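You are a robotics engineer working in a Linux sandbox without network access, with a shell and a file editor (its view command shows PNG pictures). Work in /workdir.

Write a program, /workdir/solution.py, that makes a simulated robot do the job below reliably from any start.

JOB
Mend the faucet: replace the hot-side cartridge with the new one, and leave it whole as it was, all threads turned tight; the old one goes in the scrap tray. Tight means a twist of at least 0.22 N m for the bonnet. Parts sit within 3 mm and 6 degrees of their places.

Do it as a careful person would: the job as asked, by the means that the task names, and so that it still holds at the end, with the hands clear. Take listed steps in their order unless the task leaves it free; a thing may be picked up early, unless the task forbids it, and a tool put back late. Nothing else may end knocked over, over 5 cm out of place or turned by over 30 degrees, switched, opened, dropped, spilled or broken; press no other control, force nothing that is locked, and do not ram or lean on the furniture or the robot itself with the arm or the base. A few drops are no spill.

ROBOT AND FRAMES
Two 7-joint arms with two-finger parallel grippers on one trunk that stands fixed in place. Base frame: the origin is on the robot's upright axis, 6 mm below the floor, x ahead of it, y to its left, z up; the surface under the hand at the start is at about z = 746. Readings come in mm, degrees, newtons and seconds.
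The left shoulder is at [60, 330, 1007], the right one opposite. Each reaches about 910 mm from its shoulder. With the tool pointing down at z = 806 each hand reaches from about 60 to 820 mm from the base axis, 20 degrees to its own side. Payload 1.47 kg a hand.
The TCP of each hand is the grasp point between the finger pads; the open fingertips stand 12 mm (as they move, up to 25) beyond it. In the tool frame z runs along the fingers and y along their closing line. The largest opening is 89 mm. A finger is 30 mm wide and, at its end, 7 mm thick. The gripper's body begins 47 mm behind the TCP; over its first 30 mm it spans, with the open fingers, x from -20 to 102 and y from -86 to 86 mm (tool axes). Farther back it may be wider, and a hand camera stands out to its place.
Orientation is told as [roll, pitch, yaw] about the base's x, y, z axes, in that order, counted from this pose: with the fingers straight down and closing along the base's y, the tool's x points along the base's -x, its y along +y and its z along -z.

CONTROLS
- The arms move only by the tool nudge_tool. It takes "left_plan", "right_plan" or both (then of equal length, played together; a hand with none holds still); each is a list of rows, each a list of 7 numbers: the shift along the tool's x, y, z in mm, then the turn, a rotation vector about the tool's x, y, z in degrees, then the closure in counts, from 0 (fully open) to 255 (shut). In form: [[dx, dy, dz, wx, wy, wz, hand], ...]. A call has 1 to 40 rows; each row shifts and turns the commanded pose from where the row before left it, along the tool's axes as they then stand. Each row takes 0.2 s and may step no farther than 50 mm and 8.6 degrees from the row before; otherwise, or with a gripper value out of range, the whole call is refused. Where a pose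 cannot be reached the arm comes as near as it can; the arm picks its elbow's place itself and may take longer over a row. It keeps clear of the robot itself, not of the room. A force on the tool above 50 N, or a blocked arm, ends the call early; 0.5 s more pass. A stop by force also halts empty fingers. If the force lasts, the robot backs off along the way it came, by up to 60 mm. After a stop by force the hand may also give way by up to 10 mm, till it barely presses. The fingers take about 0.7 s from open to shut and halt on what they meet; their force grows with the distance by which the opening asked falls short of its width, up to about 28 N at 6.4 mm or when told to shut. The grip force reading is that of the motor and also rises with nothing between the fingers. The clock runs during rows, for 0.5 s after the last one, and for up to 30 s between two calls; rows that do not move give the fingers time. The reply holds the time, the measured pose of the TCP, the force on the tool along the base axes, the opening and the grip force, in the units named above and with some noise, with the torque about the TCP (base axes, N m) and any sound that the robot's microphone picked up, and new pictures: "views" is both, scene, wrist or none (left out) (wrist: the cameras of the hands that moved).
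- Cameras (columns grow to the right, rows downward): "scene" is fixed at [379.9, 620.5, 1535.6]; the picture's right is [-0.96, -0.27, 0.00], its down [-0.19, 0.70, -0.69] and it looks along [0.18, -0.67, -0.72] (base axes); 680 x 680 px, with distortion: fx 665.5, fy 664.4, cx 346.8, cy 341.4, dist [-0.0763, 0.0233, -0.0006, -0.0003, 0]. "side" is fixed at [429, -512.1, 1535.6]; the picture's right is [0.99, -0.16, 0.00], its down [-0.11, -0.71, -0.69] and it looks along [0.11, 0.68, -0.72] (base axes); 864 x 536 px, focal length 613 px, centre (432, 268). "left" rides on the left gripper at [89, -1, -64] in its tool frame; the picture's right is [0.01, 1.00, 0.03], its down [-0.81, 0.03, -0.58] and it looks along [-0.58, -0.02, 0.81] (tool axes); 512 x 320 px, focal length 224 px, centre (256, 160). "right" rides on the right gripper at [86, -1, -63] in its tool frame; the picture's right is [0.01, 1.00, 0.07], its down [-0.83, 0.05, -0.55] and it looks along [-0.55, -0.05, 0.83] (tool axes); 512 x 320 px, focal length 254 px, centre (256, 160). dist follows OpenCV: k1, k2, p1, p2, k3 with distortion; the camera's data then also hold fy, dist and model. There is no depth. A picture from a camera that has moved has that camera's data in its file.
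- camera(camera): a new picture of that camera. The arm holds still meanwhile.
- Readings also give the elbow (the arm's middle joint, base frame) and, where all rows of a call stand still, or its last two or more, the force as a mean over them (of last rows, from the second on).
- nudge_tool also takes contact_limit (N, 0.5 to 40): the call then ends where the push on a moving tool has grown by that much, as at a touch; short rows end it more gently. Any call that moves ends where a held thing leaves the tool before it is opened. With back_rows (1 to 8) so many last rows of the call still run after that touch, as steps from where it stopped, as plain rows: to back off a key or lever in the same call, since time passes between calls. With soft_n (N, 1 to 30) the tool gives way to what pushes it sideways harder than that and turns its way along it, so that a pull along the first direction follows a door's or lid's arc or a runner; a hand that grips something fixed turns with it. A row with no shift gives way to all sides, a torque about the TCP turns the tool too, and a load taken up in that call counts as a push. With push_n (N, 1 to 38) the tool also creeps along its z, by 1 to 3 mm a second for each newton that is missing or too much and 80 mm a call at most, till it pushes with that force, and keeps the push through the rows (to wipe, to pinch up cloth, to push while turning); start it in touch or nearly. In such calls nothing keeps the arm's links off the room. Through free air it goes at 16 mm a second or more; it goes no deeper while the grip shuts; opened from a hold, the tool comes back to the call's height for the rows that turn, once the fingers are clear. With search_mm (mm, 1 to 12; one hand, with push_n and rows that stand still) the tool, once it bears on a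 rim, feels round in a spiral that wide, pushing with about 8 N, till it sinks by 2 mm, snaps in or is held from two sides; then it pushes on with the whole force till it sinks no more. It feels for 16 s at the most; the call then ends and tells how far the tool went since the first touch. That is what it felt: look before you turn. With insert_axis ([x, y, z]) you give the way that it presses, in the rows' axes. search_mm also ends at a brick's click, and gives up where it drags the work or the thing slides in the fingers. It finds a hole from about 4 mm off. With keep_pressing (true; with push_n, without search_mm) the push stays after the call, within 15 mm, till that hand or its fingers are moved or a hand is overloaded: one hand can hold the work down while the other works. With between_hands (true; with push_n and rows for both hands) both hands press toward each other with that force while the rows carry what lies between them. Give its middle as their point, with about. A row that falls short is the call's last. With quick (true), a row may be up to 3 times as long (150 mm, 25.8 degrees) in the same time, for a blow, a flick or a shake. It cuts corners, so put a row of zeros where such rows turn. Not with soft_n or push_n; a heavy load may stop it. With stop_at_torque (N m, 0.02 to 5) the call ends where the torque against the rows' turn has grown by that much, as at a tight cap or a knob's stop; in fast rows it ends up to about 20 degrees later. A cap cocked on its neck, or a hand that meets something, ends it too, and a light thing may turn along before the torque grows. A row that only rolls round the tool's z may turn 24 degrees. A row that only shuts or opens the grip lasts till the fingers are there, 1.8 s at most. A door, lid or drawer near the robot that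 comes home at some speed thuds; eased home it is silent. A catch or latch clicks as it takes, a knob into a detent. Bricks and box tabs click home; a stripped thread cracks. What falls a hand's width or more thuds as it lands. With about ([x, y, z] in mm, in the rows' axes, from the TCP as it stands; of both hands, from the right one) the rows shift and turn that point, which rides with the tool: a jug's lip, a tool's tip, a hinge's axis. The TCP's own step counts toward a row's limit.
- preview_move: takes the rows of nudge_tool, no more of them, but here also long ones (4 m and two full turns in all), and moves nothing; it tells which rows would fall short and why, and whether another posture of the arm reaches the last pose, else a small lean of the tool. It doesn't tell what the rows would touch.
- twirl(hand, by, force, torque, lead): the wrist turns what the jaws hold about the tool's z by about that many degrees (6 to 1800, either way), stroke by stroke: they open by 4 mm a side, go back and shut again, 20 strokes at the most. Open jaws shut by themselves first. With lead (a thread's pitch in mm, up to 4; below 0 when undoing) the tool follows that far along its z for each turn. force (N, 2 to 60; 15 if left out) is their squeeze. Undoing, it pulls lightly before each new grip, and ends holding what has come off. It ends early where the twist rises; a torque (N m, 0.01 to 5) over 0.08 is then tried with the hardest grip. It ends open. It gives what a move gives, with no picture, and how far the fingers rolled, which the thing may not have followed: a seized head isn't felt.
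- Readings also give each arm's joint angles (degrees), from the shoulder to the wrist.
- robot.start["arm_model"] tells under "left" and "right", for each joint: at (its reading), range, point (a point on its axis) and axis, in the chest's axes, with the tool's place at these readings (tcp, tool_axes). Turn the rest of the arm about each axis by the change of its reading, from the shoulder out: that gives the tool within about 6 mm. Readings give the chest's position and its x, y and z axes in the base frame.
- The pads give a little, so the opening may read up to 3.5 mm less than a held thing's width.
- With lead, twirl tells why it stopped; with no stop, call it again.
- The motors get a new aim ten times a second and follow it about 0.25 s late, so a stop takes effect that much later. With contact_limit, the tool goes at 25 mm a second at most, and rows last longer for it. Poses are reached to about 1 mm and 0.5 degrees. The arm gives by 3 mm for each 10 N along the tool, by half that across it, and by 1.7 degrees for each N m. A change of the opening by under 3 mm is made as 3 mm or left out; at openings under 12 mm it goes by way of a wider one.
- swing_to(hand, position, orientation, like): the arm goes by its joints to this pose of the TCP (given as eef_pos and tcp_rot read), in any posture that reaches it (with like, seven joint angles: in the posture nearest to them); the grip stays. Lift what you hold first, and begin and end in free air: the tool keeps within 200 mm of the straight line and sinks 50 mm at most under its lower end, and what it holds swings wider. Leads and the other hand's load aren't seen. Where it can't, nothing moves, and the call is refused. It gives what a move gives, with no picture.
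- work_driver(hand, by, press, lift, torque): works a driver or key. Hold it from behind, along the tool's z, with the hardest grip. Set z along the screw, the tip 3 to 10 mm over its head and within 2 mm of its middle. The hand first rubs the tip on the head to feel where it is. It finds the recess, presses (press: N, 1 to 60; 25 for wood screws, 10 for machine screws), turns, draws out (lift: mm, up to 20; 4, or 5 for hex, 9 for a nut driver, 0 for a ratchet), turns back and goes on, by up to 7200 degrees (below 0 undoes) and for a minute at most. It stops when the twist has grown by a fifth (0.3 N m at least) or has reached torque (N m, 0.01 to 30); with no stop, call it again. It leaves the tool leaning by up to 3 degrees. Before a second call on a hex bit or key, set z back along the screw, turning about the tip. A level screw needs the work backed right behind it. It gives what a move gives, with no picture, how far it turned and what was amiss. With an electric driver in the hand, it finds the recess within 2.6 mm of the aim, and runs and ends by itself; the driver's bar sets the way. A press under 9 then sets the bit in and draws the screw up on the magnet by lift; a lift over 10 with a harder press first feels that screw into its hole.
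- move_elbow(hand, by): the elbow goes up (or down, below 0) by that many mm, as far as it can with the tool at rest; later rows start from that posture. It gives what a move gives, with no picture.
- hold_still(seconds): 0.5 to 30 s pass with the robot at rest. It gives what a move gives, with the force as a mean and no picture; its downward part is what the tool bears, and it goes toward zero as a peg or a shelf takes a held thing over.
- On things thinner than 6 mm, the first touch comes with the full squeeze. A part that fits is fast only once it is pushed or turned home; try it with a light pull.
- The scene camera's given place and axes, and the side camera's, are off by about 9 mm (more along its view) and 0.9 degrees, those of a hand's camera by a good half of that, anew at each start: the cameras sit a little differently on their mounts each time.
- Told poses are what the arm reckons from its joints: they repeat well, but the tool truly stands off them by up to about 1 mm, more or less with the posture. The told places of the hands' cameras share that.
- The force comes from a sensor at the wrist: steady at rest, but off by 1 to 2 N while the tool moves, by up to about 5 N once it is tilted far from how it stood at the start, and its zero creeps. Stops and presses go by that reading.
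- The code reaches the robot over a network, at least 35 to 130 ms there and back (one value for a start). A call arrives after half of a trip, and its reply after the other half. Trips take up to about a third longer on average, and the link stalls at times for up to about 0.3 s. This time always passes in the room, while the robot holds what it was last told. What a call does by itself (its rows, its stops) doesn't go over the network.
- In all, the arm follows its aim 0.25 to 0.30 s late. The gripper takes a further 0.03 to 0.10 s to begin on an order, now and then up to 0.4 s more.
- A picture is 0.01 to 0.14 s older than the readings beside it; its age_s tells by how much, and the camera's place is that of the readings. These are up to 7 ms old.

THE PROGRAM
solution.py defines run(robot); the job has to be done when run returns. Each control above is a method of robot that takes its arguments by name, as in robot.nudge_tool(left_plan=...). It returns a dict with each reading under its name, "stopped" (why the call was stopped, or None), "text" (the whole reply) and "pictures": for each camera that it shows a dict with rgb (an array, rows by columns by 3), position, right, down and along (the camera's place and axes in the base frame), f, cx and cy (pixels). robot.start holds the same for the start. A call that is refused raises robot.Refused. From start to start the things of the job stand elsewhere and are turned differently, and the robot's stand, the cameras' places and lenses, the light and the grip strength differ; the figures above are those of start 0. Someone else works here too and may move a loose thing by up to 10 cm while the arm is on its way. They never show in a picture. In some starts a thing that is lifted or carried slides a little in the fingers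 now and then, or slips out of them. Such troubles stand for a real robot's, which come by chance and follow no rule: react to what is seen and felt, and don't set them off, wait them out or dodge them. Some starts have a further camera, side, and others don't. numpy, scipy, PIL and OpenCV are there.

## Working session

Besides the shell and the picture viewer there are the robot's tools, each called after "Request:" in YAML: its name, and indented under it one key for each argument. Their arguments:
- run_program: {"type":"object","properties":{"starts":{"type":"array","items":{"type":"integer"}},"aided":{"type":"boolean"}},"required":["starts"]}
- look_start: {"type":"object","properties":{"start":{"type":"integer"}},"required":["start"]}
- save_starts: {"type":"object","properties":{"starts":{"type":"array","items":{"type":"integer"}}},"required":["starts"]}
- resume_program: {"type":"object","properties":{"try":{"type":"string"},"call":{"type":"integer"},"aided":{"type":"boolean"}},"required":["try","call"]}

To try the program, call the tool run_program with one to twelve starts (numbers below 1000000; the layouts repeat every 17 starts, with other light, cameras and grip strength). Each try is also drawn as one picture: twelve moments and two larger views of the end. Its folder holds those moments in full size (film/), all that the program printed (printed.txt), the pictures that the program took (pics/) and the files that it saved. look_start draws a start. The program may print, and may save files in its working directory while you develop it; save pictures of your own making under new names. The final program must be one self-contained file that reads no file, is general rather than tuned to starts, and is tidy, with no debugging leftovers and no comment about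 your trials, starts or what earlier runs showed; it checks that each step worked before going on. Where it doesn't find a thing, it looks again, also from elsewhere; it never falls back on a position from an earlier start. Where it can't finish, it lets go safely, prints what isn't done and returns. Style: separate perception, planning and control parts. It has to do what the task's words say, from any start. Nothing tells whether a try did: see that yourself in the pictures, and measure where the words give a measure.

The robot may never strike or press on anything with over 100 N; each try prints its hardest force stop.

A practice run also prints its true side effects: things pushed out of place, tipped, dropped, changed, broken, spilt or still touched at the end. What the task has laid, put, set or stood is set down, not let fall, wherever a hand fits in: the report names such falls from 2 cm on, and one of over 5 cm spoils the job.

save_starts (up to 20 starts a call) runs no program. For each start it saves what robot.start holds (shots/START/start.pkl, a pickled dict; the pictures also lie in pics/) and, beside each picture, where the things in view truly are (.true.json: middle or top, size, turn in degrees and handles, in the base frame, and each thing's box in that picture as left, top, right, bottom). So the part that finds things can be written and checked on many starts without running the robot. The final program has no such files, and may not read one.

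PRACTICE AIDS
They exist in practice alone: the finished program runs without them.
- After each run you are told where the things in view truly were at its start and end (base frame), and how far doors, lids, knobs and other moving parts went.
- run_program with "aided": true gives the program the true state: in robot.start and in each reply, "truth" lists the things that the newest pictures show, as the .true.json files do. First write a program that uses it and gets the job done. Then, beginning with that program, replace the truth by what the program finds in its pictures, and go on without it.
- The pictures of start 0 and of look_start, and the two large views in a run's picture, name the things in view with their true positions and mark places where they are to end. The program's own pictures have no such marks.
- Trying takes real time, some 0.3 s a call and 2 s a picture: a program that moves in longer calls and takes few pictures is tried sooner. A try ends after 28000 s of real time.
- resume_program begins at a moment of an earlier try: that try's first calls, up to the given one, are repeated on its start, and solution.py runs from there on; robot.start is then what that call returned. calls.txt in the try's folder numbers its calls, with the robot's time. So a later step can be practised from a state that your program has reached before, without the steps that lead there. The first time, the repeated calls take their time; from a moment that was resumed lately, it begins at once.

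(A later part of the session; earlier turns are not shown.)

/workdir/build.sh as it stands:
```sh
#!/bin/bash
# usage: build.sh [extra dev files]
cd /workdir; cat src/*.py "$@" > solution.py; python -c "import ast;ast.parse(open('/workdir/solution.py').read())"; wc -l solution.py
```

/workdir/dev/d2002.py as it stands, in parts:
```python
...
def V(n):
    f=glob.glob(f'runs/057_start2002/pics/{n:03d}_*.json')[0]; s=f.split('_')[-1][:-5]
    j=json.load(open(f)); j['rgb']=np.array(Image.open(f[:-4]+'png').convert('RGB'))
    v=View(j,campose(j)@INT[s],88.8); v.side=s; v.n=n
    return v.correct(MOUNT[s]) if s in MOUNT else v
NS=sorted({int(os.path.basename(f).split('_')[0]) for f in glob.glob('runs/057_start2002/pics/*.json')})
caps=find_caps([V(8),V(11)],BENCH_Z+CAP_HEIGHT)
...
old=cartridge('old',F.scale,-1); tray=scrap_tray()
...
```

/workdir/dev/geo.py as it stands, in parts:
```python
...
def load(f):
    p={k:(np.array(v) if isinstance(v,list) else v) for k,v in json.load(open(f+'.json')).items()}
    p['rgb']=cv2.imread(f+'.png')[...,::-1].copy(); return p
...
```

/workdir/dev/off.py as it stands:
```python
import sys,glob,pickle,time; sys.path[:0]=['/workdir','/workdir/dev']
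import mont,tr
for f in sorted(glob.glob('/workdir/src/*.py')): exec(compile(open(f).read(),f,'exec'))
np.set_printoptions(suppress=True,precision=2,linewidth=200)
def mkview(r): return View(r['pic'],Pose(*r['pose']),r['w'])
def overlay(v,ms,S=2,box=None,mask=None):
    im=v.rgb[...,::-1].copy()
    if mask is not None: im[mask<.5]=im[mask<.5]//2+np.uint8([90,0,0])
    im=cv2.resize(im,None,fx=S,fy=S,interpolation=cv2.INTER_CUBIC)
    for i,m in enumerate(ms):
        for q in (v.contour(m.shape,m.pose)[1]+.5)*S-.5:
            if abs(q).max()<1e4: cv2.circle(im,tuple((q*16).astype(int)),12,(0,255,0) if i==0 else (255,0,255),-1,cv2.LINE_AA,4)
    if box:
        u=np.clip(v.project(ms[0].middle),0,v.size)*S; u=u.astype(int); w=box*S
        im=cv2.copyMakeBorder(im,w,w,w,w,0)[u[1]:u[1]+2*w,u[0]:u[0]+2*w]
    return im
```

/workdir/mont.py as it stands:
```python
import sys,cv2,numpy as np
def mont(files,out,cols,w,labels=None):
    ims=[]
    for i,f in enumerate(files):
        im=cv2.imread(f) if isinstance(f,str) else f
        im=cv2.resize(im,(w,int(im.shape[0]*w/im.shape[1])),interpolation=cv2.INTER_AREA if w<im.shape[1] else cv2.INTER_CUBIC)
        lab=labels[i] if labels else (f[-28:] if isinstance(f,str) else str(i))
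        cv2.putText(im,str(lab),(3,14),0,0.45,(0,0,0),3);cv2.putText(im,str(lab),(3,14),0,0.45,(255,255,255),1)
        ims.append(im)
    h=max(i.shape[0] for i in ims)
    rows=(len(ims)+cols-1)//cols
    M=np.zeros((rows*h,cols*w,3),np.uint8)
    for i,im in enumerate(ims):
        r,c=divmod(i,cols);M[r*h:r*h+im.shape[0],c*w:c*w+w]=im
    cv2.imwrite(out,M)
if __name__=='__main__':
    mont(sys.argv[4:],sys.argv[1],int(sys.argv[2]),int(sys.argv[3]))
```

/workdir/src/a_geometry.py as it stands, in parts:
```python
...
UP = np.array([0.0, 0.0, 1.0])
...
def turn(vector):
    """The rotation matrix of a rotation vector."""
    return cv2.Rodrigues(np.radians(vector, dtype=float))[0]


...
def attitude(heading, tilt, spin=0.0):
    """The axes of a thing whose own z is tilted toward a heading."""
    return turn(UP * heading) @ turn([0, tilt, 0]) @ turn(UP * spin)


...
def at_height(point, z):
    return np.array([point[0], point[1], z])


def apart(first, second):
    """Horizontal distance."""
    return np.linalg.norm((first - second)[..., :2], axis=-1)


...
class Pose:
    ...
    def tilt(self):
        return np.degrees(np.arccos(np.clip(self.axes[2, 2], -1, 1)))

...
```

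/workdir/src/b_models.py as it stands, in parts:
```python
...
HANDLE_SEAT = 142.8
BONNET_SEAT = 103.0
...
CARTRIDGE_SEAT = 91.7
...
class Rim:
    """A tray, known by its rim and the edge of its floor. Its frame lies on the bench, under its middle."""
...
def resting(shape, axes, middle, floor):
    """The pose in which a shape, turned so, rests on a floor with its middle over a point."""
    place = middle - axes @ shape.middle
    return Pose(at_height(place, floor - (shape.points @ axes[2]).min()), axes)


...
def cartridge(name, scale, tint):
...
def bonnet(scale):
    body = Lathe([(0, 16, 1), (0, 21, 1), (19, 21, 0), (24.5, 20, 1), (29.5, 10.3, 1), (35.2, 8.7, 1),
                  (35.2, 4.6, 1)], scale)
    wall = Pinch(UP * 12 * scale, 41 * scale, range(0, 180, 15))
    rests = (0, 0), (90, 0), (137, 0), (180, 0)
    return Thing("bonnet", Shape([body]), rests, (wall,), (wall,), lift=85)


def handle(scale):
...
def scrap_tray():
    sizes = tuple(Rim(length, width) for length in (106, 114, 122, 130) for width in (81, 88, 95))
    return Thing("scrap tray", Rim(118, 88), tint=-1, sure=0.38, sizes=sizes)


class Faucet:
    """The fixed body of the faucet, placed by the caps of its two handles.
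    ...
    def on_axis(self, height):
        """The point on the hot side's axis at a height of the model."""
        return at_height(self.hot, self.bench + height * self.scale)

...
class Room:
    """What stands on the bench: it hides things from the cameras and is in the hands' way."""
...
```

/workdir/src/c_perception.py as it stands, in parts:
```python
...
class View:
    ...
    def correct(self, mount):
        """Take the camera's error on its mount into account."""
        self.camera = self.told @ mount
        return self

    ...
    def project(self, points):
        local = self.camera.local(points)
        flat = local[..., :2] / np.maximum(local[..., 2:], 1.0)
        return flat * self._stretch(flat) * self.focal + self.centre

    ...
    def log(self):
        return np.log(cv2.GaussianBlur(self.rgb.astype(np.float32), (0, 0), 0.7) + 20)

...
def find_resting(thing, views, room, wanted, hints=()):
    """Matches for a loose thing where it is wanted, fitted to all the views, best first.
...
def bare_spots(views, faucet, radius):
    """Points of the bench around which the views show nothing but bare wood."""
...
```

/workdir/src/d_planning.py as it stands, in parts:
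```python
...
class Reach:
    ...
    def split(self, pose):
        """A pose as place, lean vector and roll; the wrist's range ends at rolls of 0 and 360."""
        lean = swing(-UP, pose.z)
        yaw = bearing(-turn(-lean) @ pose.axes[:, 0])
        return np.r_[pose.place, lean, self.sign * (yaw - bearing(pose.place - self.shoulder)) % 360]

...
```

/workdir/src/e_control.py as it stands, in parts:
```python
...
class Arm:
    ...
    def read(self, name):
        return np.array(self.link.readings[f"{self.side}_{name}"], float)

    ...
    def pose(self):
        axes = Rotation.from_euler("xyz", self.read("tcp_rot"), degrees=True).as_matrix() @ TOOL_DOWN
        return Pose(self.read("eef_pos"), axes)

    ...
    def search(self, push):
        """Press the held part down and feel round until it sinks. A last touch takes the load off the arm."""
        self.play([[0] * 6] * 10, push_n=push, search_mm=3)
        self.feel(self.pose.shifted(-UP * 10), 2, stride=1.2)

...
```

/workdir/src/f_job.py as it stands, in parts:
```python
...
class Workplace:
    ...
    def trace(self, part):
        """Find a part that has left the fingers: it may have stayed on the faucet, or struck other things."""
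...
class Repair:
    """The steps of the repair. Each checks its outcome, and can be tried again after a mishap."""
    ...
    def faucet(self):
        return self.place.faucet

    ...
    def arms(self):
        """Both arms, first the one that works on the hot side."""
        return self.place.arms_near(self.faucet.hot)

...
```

Request:
run_program:
  starts: [2002,2004]
  aided: true

```text
start 2002: the program ran to its end; ended at 623 s after 202 calls; force stops 0; side effects: none; picture: runs/059_start2002/film.png
truly, at the start (base frame, mm): new cartridge middle [587.0, 139.0, 774.0], turned 163.0 degrees; bonnet middle [701.0, 144.0, 863.0], turned -94.0 degrees; hot cross handle middle [701.0, 144.0, 899.0], turned -94.0 degrees; bonnet middle [686.0, -58.0, 863.0], turned -94.0 degrees; cold cross handle middle [686.0, -58.0, 899.0], turned -94.0 degrees; scrap dish top [580.0, -212.0, 744.0], turned -75.0 degrees
truly, at the end (base frame, mm): new cartridge middle [702.0, 144.0, 867.0], turned 162.0 degrees; bonnet middle [701.0, 144.0, 863.0], turned -153.0 degrees; hot cross handle middle [701.0, 144.0, 899.0], turned -94.0 degrees; bonnet middle [686.0, -58.0, 863.0], turned -94.0 degrees; cold cross handle middle [686.0, -58.0, 899.0], turned -94.0 degrees; scrap dish top [580.0, -212.0, 744.0], turned -75.0 degrees; dark slat middle [562.0, -466.0, 748.0], turned 178.0 degrees; dark slat middle [581.0, -533.0, 748.0], turned 176.0 degrees; dark slat middle [580.0, -397.0, 748.0], turned -170.0 degrees
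 handle does not stay where it was seen | The faucet is mended. | END real 657 s cpu 77

start 2004: the program ran to its end; ended at 596 s after 190 calls; force stops 0; side effects: none; picture: runs/059_start2004/film.png
truly, at the start (base frame, mm): new cartridge middle [557.0, 317.0, 763.0], turned 91.0 degrees; bonnet middle [640.0, 112.0, 851.0], turned -62.0 degrees; hot cross handle middle [640.0, 112.0, 884.0], turned -86.0 degrees; bonnet middle [652.0, -84.0, 849.0], turned -86.0 degrees; cold cross handle middle [652.0, -84.0, 884.0], turned -86.0 degrees; scrap dish top [554.0, -241.0, 734.0], turned -67.0 degrees
truly, at the end (base frame, mm): new cartridge middle [640.0, 113.0, 853.0], turned 71.0 degrees; bonnet middle [640.0, 112.0, 849.0], turned -9.0 degrees; hot cross handle middle [640.0, 112.0, 884.0], turned -87.0 degrees; bonnet middle [652.0, -84.0, 849.0], turned -86.0 degrees; cold cross handle middle [652.0, -84.0, 884.0], turned -86.0 degrees; hot-side cartridge middle [557.0, -244.0, 767.0], turned -125.0 degrees; scrap dish top [554.0, -241.0, 734.0], turned -67.0 degrees; dark slat middle [546.0, -527.0, 738.0], turned -173.0 degrees
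The faucet is mended. | END real 631 s cpu 50
```

```bash
cd /workdir && cat > /tmp/t.py <<'EOF'
exec(open('/workdir/dev/d2002.py').read())
vs=[V(n) for n in NS if 14<=n<=35]
bare=bare_spots(vs,F,44)
open('dev/x_prop.py','w').write(f'''

def _inject(self):
    P = self.place
    P.faucet = Faucet(*np.array({caps.round(2).tolist()}))
    P.leaflet = Pose(np.array({LF.place.tolist()}), np.array({LF.axes.tolist()}))
    P.bare = np.array({bare.round(1).tolist()})
    P.arms[0].mount = Pose(np.array({m.place.tolist()}), np.array({m.axes.tolist()}))
    P.arms[0].asked = P.arms[0].opening
    scale = self.faucet.scale
    self.handle, self.bonnet, self.tray = handle(scale), bonnet(scale), scrap_tray()
    self.old, self.new = cartridge("old cartridge", scale, -1), cartridge("new cartridge", scale, 1)
    for part, height in ((self.handle, HANDLE_SEAT), (self.bonnet, BONNET_SEAT), (self.old, CARTRIDGE_SEAT), (self.new, CARTRIDGE_SEAT)):
        part.seat = Pose(self.faucet.on_axis(height))
    self.handle.seat.axes = turn(UP * -4.0)
    P.things = [self.handle, self.bonnet, self.old, self.new, self.tray]
    b = self.faucet.bench
    self.handle.pose = Pose(np.array([615, 283, b]), turn(UP * 9.0)); self.bonnet.pose = Pose(np.array([494, 281, b])); self.new.pose = Pose(np.array([587, 139, b]))
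    self.tray.shape = Rim(122, 88); self.tray.pose = Pose(np.array({tray.pose.place.tolist()}), np.array({tray.pose.axes.tolist()}))
    self.old.pose = Pose(np.array([515, -72, b + 100]))
    P.trace(self.old)
_steps2 = Repair.steps
Repair.steps = lambda self: [('inject', lambda: _inject(self))] + _steps2(self)[5:]
''')
EOF
python /tmp/t.py; ./build.sh dev/harness.py dev/x_prop.py; grep -n "twirl" runs/057_start2004/calls.txt; sed -n 44,80p runs/057_start2004/calls.txt | tr '\n' ';'
```

```text
2025 solution.py
54:54 228.8 s twirl
60:60 279.4 s twirl
161:161 556.8 s twirl
163:163 594.8 s twirl
44 137.5 s nudge_tool;45 140.4 s nudge_tool;46 140.4 s camera;47 142.7 s nudge_tool;48 145.8 s nudge_tool;49 147.0 s nudge_tool;50 149.8 s nudge_tool;51 152.7 s nudge_tool;52 158.4 s nudge_tool;53 162.6 s nudge_tool;54 228.8 s twirl;55 229.9 s nudge_tool;56 231.1 s nudge_tool;57 233.5 s nudge_tool;58 234.7 s nudge_tool;59 235.6 s nudge_tool;60 279.4 s twirl;61 280.2 s nudge_tool;62 280.3 s camera;63 284.7 s nudge_tool;64 289.3 s nudge_tool;65 289.4 s camera;66 293.2 s nudge_tool;67 296.3 s nudge_tool;68 297.5 s nudge_tool;69 301.7 s nudge_tool;70 304.1 s nudge_tool;71 310.1 s nudge_tool;72 313.1 s nudge_tool;73 314.3 s nudge_tool;74 314.4 s camera;75 317.4 s nudge_tool;76 323.0 s nudge_tool;77 323.1 s camera;78 326.1 s nudge_tool;79 330.2 s nudge_tool;80 331.2 s nudge_tool;
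```

Request:
resume_program:
  try: "057_start2002"
  call: 79
  aided: true

```text
start 2002: the program ran to its end; ended at 961 s after 243 calls; force stops 0; side effects: none; picture: runs/060_start2002/film.png
truly, at the start (base frame, mm): new cartridge middle [587.0, 139.0, 774.0], turned 163.0 degrees; bonnet middle [701.0, 144.0, 863.0], turned -94.0 degrees; hot cross handle middle [701.0, 144.0, 899.0], turned -94.0 degrees; bonnet middle [686.0, -58.0, 863.0], turned -94.0 degrees; cold cross handle middle [686.0, -58.0, 899.0], turned -94.0 degrees; scrap dish top [580.0, -212.0, 744.0], turned -75.0 degrees
truly, at the end (base frame, mm): new cartridge middle [702.0, 144.0, 867.0], turned 162.0 degrees; bonnet middle [701.0, 144.0, 863.0], turned -156.0 degrees; hot cross handle middle [701.0, 144.0, 899.0], turned -94.0 degrees; bonnet middle [686.0, -58.0, 863.0], turned -94.0 degrees; cold cross handle middle [686.0, -58.0, 899.0], turned -94.0 degrees; scrap dish top [580.0, -212.0, 744.0], turned -75.0 degrees; dark slat middle [562.0, -466.0, 748.0], turned 178.0 degrees; dark slat middle [581.0, -533.0, 748.0], turned 176.0 degrees; dark slat middle [580.0, -397.0, 748.0], turned -170.0 degrees
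 old cartridge slipped |  fingers missed the bonnet | The faucet is mended. | END real 642 s cpu 79
```

```bash
cd /workdir && awk '/STEP seat/{exit} {print}' runs/060_start2002/log.txt | grep -v "sweep\|pic \|unwind" | cut -c1-200; echo ......; grep -n -B14 -A14 "TROUBLE the fingers missed" runs/060_start2002/log.txt | cut -c1-230
```

```text
      T ('new c', [587, 139, 774], 163, 0) ('hot c', [615, 283, 754], -81, 0) ('cold ', [686, -58, 899], -94, 0) ('scrap', [580, -212, 744], -75, None)
      T ('bonne', [494, 281, 758], 94, 0)
#2 t319 views_from>travel>set_opening left_p=1 [ 452.4 -125.   948.3] [ 0.   0.  39.9] F [-0.1  0.3  0. ] Mz 0.0 w 88.3 j16,-86
      T ('hot-s', [568, -141, 762], -147, 68)
   * find_resting old cartridge [ 571.6 -131.1  751.6] tilt90 yaw160 s0.21 b0.25 | [ 492.  -423.4  751.7] tilt90 yaw168 s0.06 b0.56 | [ 513.7 -402.   751.7] tilt90 yaw-142 s0.02 b0.65 3.8s
   * find_resting old cartridge [ 548.8 -120.4  774.7] tilt0 yaw-0 s0.25 b0.24 | [ 571.  -141.7  751.7] tilt90 yaw132 s0.24 b0.17 | [813.  -80.6 751.7] tilt90 yaw-82 s0.15 b0.25 4.4s
   * find_resting old cartridge [ 568.8 -141.7  763.5] tilt68 yaw-48 s0.39 b0.16 3.3s
   * refine [ 580.3 -211.7  762.6] tilt0 yaw105 s0.58 d[0.1 0.  0. ] 0.0s
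   * refine [ 580.1 -211.4  762.7] tilt0 yaw105 s0.58 d[-0.1  0.3  0.1] 0.0s
   * confirm scrap tray True [ 580.3 -211.7  762.6] tilt0 yaw105 s0.58 2.0s
STEP put the old cartridge in the tray
   * refine [ 577.8 -212.3  762.5] tilt0 yaw105 s0.56 d[-0.2 -0.2 -0. ] 0.0s
   * refine [ 579.9 -211.2  762.6] tilt0 yaw104 s0.53 d[1.9 0.9 0.1] 0.0s
   * confirm scrap tray True [ 577.8 -212.3  762.5] tilt0 yaw105 s0.56 2.0s
   * refine [ 568.6 -141.7  762.8] tilt69 yaw-48 s0.44 d[0.  0.  0.1] 0.0s
   * refine [ 568.6 -141.6  762.7] tilt69 yaw-48 s0.44 d[0.  0.1 0. ] 0.0s
   * confirm old cartridge True [ 568.6 -141.7  762.8] tilt69 yaw-48 s0.44 0.2s
#22 t385 reach_for>travel>set_opening left_p=1 [ 565.1 -120.6  885.5] [  0.1 -20.  -80.2] F [0.1 0.  0.3] Mz -0.01 w 48.5 j-25,115
   * refine [ 568.7 -141.6  762.5] tilt68 yaw-48 s0.49 d[-0.   0.1 -0.1] 0.0s
   * refine [ 568.9 -141.8  762.6] tilt64 yaw-48 s0.47 d[ 0.8 -0.8 -2.1] 0.0s
   * confirm old cartridge True [ 568.7 -141.6  762.5] tilt68 yaw-48 s0.49 0.1s
#25 t395 reach_for>slide>feel left_p=12 contac=5 [ 552.6 -120.9  769.9] [ -1.8   9.4 127.8] F [0.  0.  0.1] Mz 0.0 w 48.5 j-4,-12
#26 t396 pick>grip>set_opening left_p=1 [ 552.6 -120.7  769.8] [ -1.8   9.4 127.8] F [-0.1  0.3  0.2] Mz 0.01 w 21.6 j-4,-12
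   * refine [ 568.7 -141.2  762.6] tilt68 yaw-48 s0.54 d[0.1 0.5 0. ] 0.0s
#28 t399 pick>slide>feel left_p=11 contac=12 [ 548.2 -116.8  819.8] [ -1.8   9.4 127.8] F [-0.1  0.  -0.8] Mz 0.0 w 21.6 j-6,-13
      T ('hot-s', [564, -137, 812], -147, 68)
      T ('hot-s', [528, 384, 817], -144, 16)
   * fit_in_hand [528.  383.8 817.6] tilt15 yaw-40 s0.50 d[-0.  -0.   0.2] 0.0s
#31 t408 put_aside>set_down>feel left_p=10 contac=4 [537.4 377.1 773.2] [  0.5  62.  140.3] F [ 0.2  0.2 -0.3] Mz -0.03 w 21.6 j-26,-156
      T ('hot-s', [554, 363, 789], -144, 16)
#32 t410 put_aside>set_down>feel left_p=31 contac=3.5 [537.4 376.9 765.3] [  0.4  62.  140.2] F [ 0.3 -0.3  0.5] Mz -0.01 w 21.6 j-26,-157 TOUCH 8 (
      T ('hot-s', [554, 363, 781], -144, 16)
#33 t411 let_go>release>set_opening left_p=1 [537.3 376.8 765.3] [  0.4  62.  140.7] F [ 0.3 -0.2  0.4] Mz -0.02 w 48.5 j-26,-157
      T ('hot-s', [523, 371, 773], -136, 38)
#34 t414 let_go>slide>feel left_p=11 contac=8.0 [511.7 398.4 802.2] [  0.3  62.1 140.3] F [0.1 0.  0.5] Mz -0.01 w 48.5 j-30,-154
      T ('hot-s', [518, 386, 751], -114, 90)
#36 t419 views_from>travel>set_opening left_p=1 [566.6 282.6 948.3] [-0.1 -0.1 99.7] F [ 0.1 -0.2  0.1] Mz 0.0 w 88.3 j-6,-75
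   * find_resting old cartridge [516.7 386.4 751.7] tilt90 yaw159 s0.31 b0.18 | [549.8 371.9 751.6] tilt90 yaw-23 s0.19 b0.27 | [884.1 637.8 751.7] tilt90 yaw175 s-0.04 b0.55 4.2s
   * find_resting old cartridge [517.4 386.  751.7] tilt90 yaw160 s0.39 b0.17 | [549.3 371.9 751.7] tilt90 yaw153 s0.23 b0.21 2.3s
#44 t439 reach_for>travel>set_opening left_p=1 [525.3 371.8 855.4] [ -0.1   0.2 119.9] F [ 0.1 -0.1 -0.1] Mz 0.0 w 32.4 j-14,-67
   * refine [516.8 386.6 751.7] tilt90 yaw161 s0.41 d[-0. -0. -0.] 0.0s
   * refine [516.8 386.6 751.7] tilt90 yaw161 s0.41 d[-0. -0. -0.] 0.0s
   * confirm old cartridge True [516.8 386.6 751.7] tilt90 yaw161 s0.41 0.1s
#47 t446 reach_for>slide>feel left_p=12 contac=5 [518.5 385.2 767.6] [  0.1  60.2 156.8] F [0.1 0.  0.5] Mz -0.01 w 32.4 j-49,-153
#48 t447 pick>grip>set_opening left_p=1 [518.5 385.2 767.7] [  0.2  60.2 156.3] F [ 0.5 -0.1  1.2] Mz -0.07 w 21.6 j-49,-153
   * refine [516.7 386.3 751.7] tilt90 yaw-29 s0.60 d[-0.1 -0.2  0. ] 0.0s
#50 t450 pick>slide>feel left_p=11 contac=12 [489.4 398.1 804.1] [  0.1  60.3 156.3] F [0.3 0.4 0.3] Mz -0.06 w 8.9 j-57,-154 stopped in row 10 (left hand): the held thing left the tool; the commanded
      T ('hot-s', [492, 399, 751], -111, 90)
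#51 t452 pick>slide>feel second=1 [ 319.7 -469.9 1106.9] [ -0.1   0.3 -68.2] F [ 0.1 -0.2 -0.3] Mz -0.01 w 88.8 j-6,-136
TROUBLE the old cartridge slipped out of the fingers
Trying again, because the old cartridge slipped out of the fingers.
#52 t453 recover>release>set_opening left_p=1 [489.6 398.1 803.8] [  0.1  60.2 156.3] F [0.3 0.3 0.3] Mz -0.05 w 31.9 j-57,-154
#53 t457 attempt>recover>feel left_p=19 contac=40 [435.  422.1 870.8] [  0.2  60.2 156.3] F [0.3 0.  0.3] Mz -0.03 w 31.9 j-59,-149
#55 t463 views_from>travel>set_opening left_p=1 [502.5 319.2 947.9] [  0.1   0.1 100.1] F [ 0.1 -0.1 -0.2] Mz -0.01 w 88.8 j5,-78
   * find_resting old cartridge [490.6 399.4 751.7] tilt90 yaw160 s0.31 b0.17 | [525.3 384.4 751.7] tilt90 yaw-23 s0.17 b0.31 | [661.  170.9 751.7] tilt90 yaw-4 s0.02 b0.78 3.7s
   * find_resting old cartridge [490.7 398.9 751.7] tilt90 yaw-21 s0.39 b0.17 | [523.3 386.3 751.7] tilt90 yaw160 s0.23 b0.21 2.4s
STEP put the old cartridge in the tray
   * refine [ 580.8 -211.4  762.4] tilt0 yaw105 s0.57 d[-0.1  0.1 -0. ] 0.0s
   * refine [ 580.4 -210.4  762.6] tilt0 yaw105 s0.52 d[-0.6  1.1  0.2] 0.0s
   * confirm scrap tray True [ 580.8 -211.4  762.4] tilt0 yaw105 s0.57 1.8s
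   * refine [490.7 398.9 751.7] tilt90 yaw-21 s0.00 d[0. 0. 0.] 0.0s
   * refine [490.7 398.9 751.7] tilt90 yaw-21 s0.00 d[0. 0. 0.] 0.0s
   * confirm old cartridge False [490.7 398.9 751.7] tilt90 yaw-21 s0.00 0.2s
   * find_resting old cartridge [490.6 399.1 751.7] tilt90 yaw159 s0.34 b0.18 | [525.8 384.7 751.6] tilt90 yaw-25 s0.17 b0.34 | [695.2 198.6 751.7] tilt90 yaw-1 s-0.02 b1.00 3.6s
   * find_resting old cartridge [490.8 398.9 751.6] tilt90 yaw-22 s0.40 b0.17 | [522.7 386.8 751.6] tilt90 yaw158 s0.23 b0.20 2.5s
#76 t528 reach_for>travel>set_opening left_p=1 [503.2 411.  856.5] [  -0.4   -0.1 -139.9] F [-0.1 -0.1 -0.2] Mz -0.01 w 48.7 j-12,29
   * refine [490.6 399.3 751.6] tilt90 yaw-23 s0.29 d[-0. -0.  0.] 0.0s
   * refine [490.6 399.3 751.6] tilt90 yaw-23 s0.29 d[-0.  0.  0.] 0.0s
   * confirm old cartridge True [490.6 399.3 751.6] tilt90 yaw-23 s0.29 0.1s
#79 t536 reach_for>slide>feel left_p=11 contac=5 [496.1 397.2 771.2] [ -0.1  45.1 158.4] F [0.  0.1 0.1] Mz -0.02 w 48.7 j-104,-102
#80 t537 pick>grip>set_opening left_p=1 [496.  397.  771.2] [ -0.1  45.1 158.4] F [-0.1  0.1  0.1] Mz -0.02 w 21.6 j-104,-102
      T ('hot-s', [491, 399, 751], -112, 90)
   * refine [490.6 399.3 751.6] tilt90 yaw-22 s0.22 d[-0.1  0.1  0. ] 0.0s
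#82 t540 pick>slide>feel left_p=12 contac=12 [472.7 406.  814. ] [ -0.1  45.  158.3] F [ 0.1 -0.1 -0.6] Mz -0.01 w 21.6 j-92,-99
      T ('hot-s', [468, 408, 794], -112, 90)
      T ('hot-s', [570, 357, 823], -118, 15)
      T ('hot-s', [570, 357, 822], -118, 15)
   * fit_in_hand [570.5 357.1 823.6] tilt15 yaw160 s0.59 d[ 0.  -0.  -0.3] 0.0s
#85 t547 put_aside>set_down>feel left_p=9 contac=4 [572.  355.8 790.8] [ -0.4 -30.  160.3] F [-0.1 -0.3 -0.6] Mz -0.03 w 21.6 j-137,2
      T ('hot-s', [553, 363, 790], -118, 15)
#86 t550 put_aside>set_down>feel left_p=31 contac=3.5 [572.7 356.2 775.7] [ -0.3 -30.  160.3] F [-0.4 -0.3  0. ] Mz -0.04 w 21.6 j-137,2 TOUCH 12 
      T ('hot-s', [553, 363, 775], -118, 15)
#87 t551 let_go>release>set_opening left_p=1 [572.7 356.2 775.7] [ -0.3 -30.1 160.3] F [-0.3 -0.2 -0.2] Mz -0.03 w 47.5 j-138,2
      T ('hot-s', [562, 360, 774], -118, 0)
#88 t554 let_go>slide>feel left_p=11 contac=8.0 [588.6 350.5 822.7] [ -0.3 -30.1 160.3] F [-0.3 -0.2 -0.3] Mz -0.03 w 47.5 j-136,0
#92 t570 views_from>travel>set_opening left_p=1 [568.5 284.3 947.3] [  0.3  -0.1 100.3] F [-0.2 -0.4  0. ] Mz -0.01 w 88.8 j12,-73
   * find_resting old cartridge [562.1 360.6 774.7] tilt0 yaw0 s0.45 b0.21 | [750.9 189.  751.7] tilt90 yaw-1 s-0.04 b0.54 | [685.4 155.7 776. ] tilt90 yaw90 s-0.05 b1.45 4.0s
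   * find_resting old cartridge [561.9 360.4 774.7] tilt0 yaw-0 s0.50 b0.20 2.3s
   * refine [614.5 283.2 754.6] tilt0 yaw9 s0.46 d[-0.  -0.   0.1] 0.0s
   * refine [614.5 283.2 754.6] tilt0 yaw9 s0.46 d[-0.   0.   0.1] 0.0s
   * confirm handle True [614.5 283.2 754.6] tilt0 yaw9 s0.46 0.5s
#104 t597 reach_for>travel>set_opening left_p=1 [642.3 292.6 877. ] [   0.     0.1 -160.4] F [-0.2 -0.3 -0.1] Mz -0.01 w 34.1 j-3,22
   * refine [562.3 360.2 774.7] tilt0 yaw-0 s0.38 d[-0.1 -0.1 -0. ] 0.0s
   * refine [562.  360.  774.7] tilt0 yaw0 s0.38 d[-0.4 -0.3 -0. ] 0.0s
   * confirm old cartridge True [562.3 360.2 774.7] tilt0 yaw-0 s0.38 0.1s
#107 t602 reach_for>slide>feel left_p=11 contac=5 [563.1 360.7 807.1] [  -0.1    7.9 -149.8] F [-0.2 -0.4 -0.4] Mz -0.01 w 34.1 j-8,30
#108 t604 pick>grip>set_opening left_p=1 [563.1 360.6 807.2] [  -0.1    7.9 -149.8] F [-0.3 -0.4 -0.2] Mz -0.01 w 7.9 j-8,30
   * refine [561.5 360.  774.7] tilt0 yaw-0 s0.33 d[-0.9 -0.3  0. ] 0.0s
#110 t607 pick>slide>feel left_p=12 contac=12 [559.3 358.  857.1] [  -0.1    7.9 -149.8] F [ 0.  -0.1 -0.8] Mz -0.01 w 7.9 j-8,31
      T ('hot-s', [558, 357, 809], -117, 0)
      T ('hot-s', [575, -209, 812], 176, 0)
   * fit_in_hand [ 574.8 -208.4  812.8] tilt0 yaw-70 s0.57 d[ -0.   -0.  -14.9] 0.0s
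   * refine [ 580.6 -214.   762.3] tilt0 yaw105 s0.83 d[-0.4 -0.1 -0.1] 0.0s
   * refine [ 580.8 -214.   762.3] tilt0 yaw105 s0.80 d[-0.2 -0.1 -0.1] 0.0s
   * confirm scrap tray True [ 580.6 -214.   762.3] tilt0 yaw105 s0.83 0.9s
#113 t615 scrap>set_down>feel left_p=6 contac=4 [ 581.6 -212.6  840.1] [  0.1   7.7 140.2] F [ 0.  -0.2 -0.8] Mz -0.01 w 7.9 j14,10
      T ('hot-s', [580, -212, 792], 176, 0)
#114 t619 scrap>set_down>feel left_p=31 contac=3.5 [ 582.4 -213.5  826.4] [  0.1   7.7 140.2] F [ 0.  -0.3  0.4] Mz -0.01 w 7.9 j14,10 TOUCH 13 
      T ('hot-s', [581, -213, 778], 176, 0)
#115 t620 let_go>release>set_opening left_p=1 [ 581.6 -212.9  826.5] [  0.1   7.7 140.2] F [-0.1 -0.3 -0.1] Mz -0.01 w 34.1 j14,10
#116 t622 let_go>slide>feel left_p=11 contac=8.0 [ 579.  -210.4  876. ] [  0.1   7.8 140.2] F [-0.1 -0.4 -0.3] Mz 0.0 w 34.1 j14,9
#118 t629 views_from>travel>set_opening left_p=1 [ 564.9 -123.5  887. ] [  0.2 -20.1 -80.3] F [-0.1 -0.3 -0.1] Mz 0.0 w 88.3 j0,126
   * refine [ 577.6 -212.4  762.4] tilt0 yaw105 s0.54 d[-0.  -0.2 -0. ] 0.0s
   * refine [ 579.1 -210.7  762.5] tilt0 yaw103 s0.50 d[1.4 1.5 0.1] 0.0s
   * confirm scrap tray True [ 577.6 -212.4  762.4] tilt0 yaw105 s0.54 1.7s
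   * refine [ 580.8 -212.9  778.6] tilt0 yaw-70 s0.39 d[-0.  -0.   0.1] 0.0s
   * refine [ 580.8 -213.   778.6] tilt0 yaw-70 s0.39 d[ 0.  -0.1  0.1] 0.0s
   * confirm old cartridge True [ 580.8 -213.   778.6] tilt0 yaw-70 s0.39 0.2s
......
264-      T ('new c', [702, 144, 867], 163, 1)
265-#161 t702 press_cartridge>feel_top>feel left_p=2 contac=40 [701.2 144.1 929.7] [ -0.1  -0.3 -89.9] F [-0.1 -0.1  0. ] Mz -0.02 w 0.0 j-5,104
266-      T ('new c', [702, 144, 867], 163, 0)
267-#162 t704 feel_top>slide>feel left_p=6 contac=8.0 [701.4 144.1 949.7] [  0.2   0.1 -90.4] F [-0.2 -0.3  0. ] Mz -0.01 w 0.0 j-5,104
268-STEP screw the bonnet tight
269-#163 t710 reach_for>travel>sweep left_p=21 [493.3 280.6 851.2] [  -0.1   -0.1 -179.8] F [-0.1 -0.2  0. ] Mz -0.01 w 0.0 j0,6
270-#164 t712 reach_for>travel>set_opening left_p=1 [493.3 280.6 851.3] [  -0.1   -0.1 -179.8] F [-0.1 -0.1  0. ] Mz -0.01 w 67.9 j0,6
271-#165 pic left
272-   * refine [493.9 281.5 758.5] tilt0 yaw-0 s0.63 d[-0.1  0.  -0. ] 0.0s
273-   * refine [493.8 281.5 758.5] tilt0 yaw-0 s0.63 d[-0.1  0.  -0. ] 0.0s
274-   * confirm bonnet True [493.9 281.5 758.5] tilt0 yaw-0 s0.63 0.1s
275-#166 t717 reach_for>slide>feel left_p=19 contac=5 [493.3 280.8 764.3] [  -0.1   -0.1 -179.8] F [-0.3 -0.3 -0.1] Mz -0.01 w 67.9 j0,7
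276-      T ('bonne', [457, 359, 758], 94, 0)
277-#167 t718 pick>grip>set_opening left_p=1 [493.6 280.6 765.2] [  0.    0.  179.7] F [ 0.2 -1.2  1.9] Mz -0.02 w 28.1 j0,6
278:TROUBLE the fingers missed the bonnet
279-Trying again, because the fingers missed the bonnet.
280-#168 t719 recover>release>set_opening left_p=1 [493.1 280.9 764.8] [  0.    0.  179.7] F [-0.1  0.  -0.2] Mz -0.01 w 67.9 j0,6
281-#169 t724 attempt>recover>feel left_p=20 contac=40 [493.5 280.8 854.6] [  0.    0.1 179.7] F [-0.1 -0.1 -0.1] Mz -0.01 w 67.9 j0,6
282-#170 t726 views_from>travel>sweep left_p=8 [570.  308.6 947.5] [   0.    -0.2 -159.6] F [-0.1 -0.1  0. ] Mz -0.02 w 67.9 j-1,22
283-#171 t727 views_from>travel>set_opening left_p=1 [569.9 308.5 947.5] [   0.    -0.2 -159.7] F [-0.1  0.  -0.1] Mz -0.02 w 88.8 j-1,22
284-#172 pic left
285-#173 t731 views_from>travel>sweep left_p=17 [507.9 200.9 948.3] [ -0.4   0.  100.1] F [-0.1 -0.1  0. ] Mz -0.01 w 88.8 j8,-63
286-#174 pic left
287-   * find_resting bonnet [456.5 359.5 758.7] tilt0 yaw0 s0.53 b0.84 | [677.9 202.6 786.4] tilt90 yaw-4 s0.16 b0.70 | [424.1 333.7 762.8] tilt137 yaw179 s0.09 b0.52 5.1s
288-#175 t739 views_from>travel>sweep left_p=10 [457.6 356.8 840.4] [  0.2  -0.2 119.7] F [ 0.  -0.3 -0.1] Mz -0.01 w 88.8 j-2,-64
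289-#176 pic left
290-#177 t744 views_from>travel>sweep left_p=19 [459.7 361.6 841.7] [   0.3    0.  -139.8] F [ 0.  -0.1  0.2] Mz -0.01 w 88.8 j4,35
291-#178 pic left
292-   * find_resting bonnet [456.7 359.2 758.7] tilt0 yaw-0 s0.61 b0.89 2.3s
```

```bash
cd /workdir && cat > dev/t_reg.py <<'EOF'
exec(open('/workdir/dev/off.py').read())
import re
num=lambda s:np.array(re.findall(r'-?\d+\.?\d*',s),float)
n=bad=0; margins=[]
for d in sorted(glob.glob('runs/0[345]*_start10*')):
    try: L=open(d+'/log.txt').read().split('\n'); R={r['n']:r for r in pickle.load(open(d+'/rec.pkl','rb'))}
    except Exception: continue
    pics=[]; F=None
    for l in L:
        if '* adjust' in l: caps=num(l.split(']')[1]).reshape(2,3)
        if '* bare_spots' in l: F=Faucet(*caps)
        if re.match(r'#\d+ pic',l): pics.append(int(l[1:].split()[0]))
        if '* find_resting' in l and 'cartridge' in l and '[' in l and F:
            c=num(l.split('[')[1].split(']')[0]); s0=float(re.search(r' s(-?[\d.]+)',l)[1]); t0=float(re.search(r'tilt(\d+)',l)[1])
            rs=[R[k] for k in pics[-2:]]
            if any(r['mount'] is None for r in rs): continue
            vs=[mkview(r).correct(Pose(*r['mount'])) for r in rs]
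            if s0<.3 or not all(np.linalg.norm(v.camera.place-c)<260 and abs(v.project(c)-v.size/2).max()<70 for v in vs): continue
            th=cartridge('c',F.scale,1 if 'new' in l else -1); things=[]
            t=rs[-1]['truth'].get('scrap dish')
            if t: tray=scrap_tray(); tray.pose=Pose(at_height(np.array(t['top'],float),F.bench),turn(UP*t['yaw'])); things=[tray]
            r=find_resting(th,vs,Room(F,F.frame,things),lambda p:apart(p,c)<35,[resting(th.shape,attitude(0,t0),c,F.bench)])[0]
            n+=1
            if np.linalg.norm(r.middle-c)>1.5 or abs(r.pose.tilt-t0)>1: bad+=1; print(d,c,t0,s0,'->',r.middle,round(r.pose.tilt),round(r.score,2))
print(n,bad)
EOF
time python dev/t_reg.py
```

```text
67 0
real	2m23.450s
user	2m17.225s
sys	0m2.178s
```

```bash
cd /workdir && ./build.sh && awk 'length>120' solution.py | wc -l; grep -c "harness\|_inject" solution.py; python -c "import solution"; rm -rf /tmp/src_v35; cp -r src /tmp/src_v35; md5sum solution.py; diff -r /tmp/src_v34 src | grep '^>' | cut -c1-125
```

```text
1923 solution.py
0
0
e7acd4310ce2f35ac5874ea928a50ac4  solution.py
>     rests lists the (tilt, spin) pairs in which it can lie, and props those in which it can lean on a ledge.
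>     The pinches are in order of choice; the spare ones serve when it has fallen over.
>     props: tuple = ()
>     def poses_on(self, floor, rests):
>         """Its poses on a floor, over the origin, in some rests and turned every way."""
>         return [resting(self.shape, attitude(heading, tilt, spin), np.zeros(3), floor) for tilt, spin in rests
>     waists = tuple(Pinch(UP * height * scale, 21.5 * scale, range(1)) for height in (23, 12, 5))
>     return Thing(name, Shape([body]), ((0, 0), (90, 0)), (stem, stem_end), waists,
>                  tint=tint, slides_out=True, props=((50, 0), (70, 0), (118, 0)))
> def jaw_space(opening):
>     """The box in the tool frame that the pads sweep as they shut."""
>     tip = fingertip(opening)
>     return np.array([[(-15, -opening / 2, tip - 40), (15, opening / 2, tip + 3)]])
> 
> 
> 
>     def is_by_ledge(self, points):
>         """Whether points lie so near the block or the tray that a part there may lean on it."""
>         by_tray = np.any([tray.shape.surrounds(tray.pose.local(points), -35) for tray in self.trays], axis=0)
>         return by_tray | (np.abs(self.faucet.off_block(points) - 10) < 25)
> def scan(view, thing, rests, floor, wanted, balls):
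>     """The best rough matches in one view for a thing that lies on a floor in one of some rests.
>     shape, poses, matches = thing.shape, thing.poses_on(floor, rests), []
>         for pose in poses:
>             middle = pose.apply(shape.middle)
>             _, pixels, normals = view.contour(shape, pose.shifted(view.on_level(centre, middle[2]) - middle))
>             matches.append(Match(shape, pose.shifted(best - middle), scores.max()))
>     """Fit a thing that stands, lies or leans near a guess. A round one that lies flat cannot rock."""
>     rocking = 0.01 if guess.tilt < 10 or shape.period == 1 and (guess.tilt + 10) % 90 < 20 else 8
>     Hints are poses found from afar. With them the views are from near by: they are also scanned at half
>     their size, and for a thing that leans on a ledge.
>     def on_floor(z, points):
>         return wanted(points) & (room.floor(points) == z)
> 
>     def by_ledge(points):
>         return wanted(points) & room.is_by_ledge(points)
> 
>     scanned, searches = list(views), [(thing.rests, z, partial(on_floor, z)) for z in room.levels]
>     if hints:
>         scanned += [view.halved for view in views]
>         searches.append((thing.props, room.faucet.bench + TRAY_FLOOR / 2, by_ledge))
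>     rough = [match for view, search in product(scanned, searches) for match in scan(view, thing, *search, room.balls)]
> def takes_only_its_part(room, hold):
>     """Whether nothing else stands between the pads as they shut on a loose part."""
>     return hold.part.mounted or room.gap(hold.tool_at(hold.part.pose), jaw_space(hold.opening)) > 0
> 
> 
>     picks = [(ease(room, reach, hold, hold.part.pose), hold) for hold in candidates if takes_only_its_part(room, hold)]
>                    for regrip in holds(lying, lying.spare_pinches[0])
```

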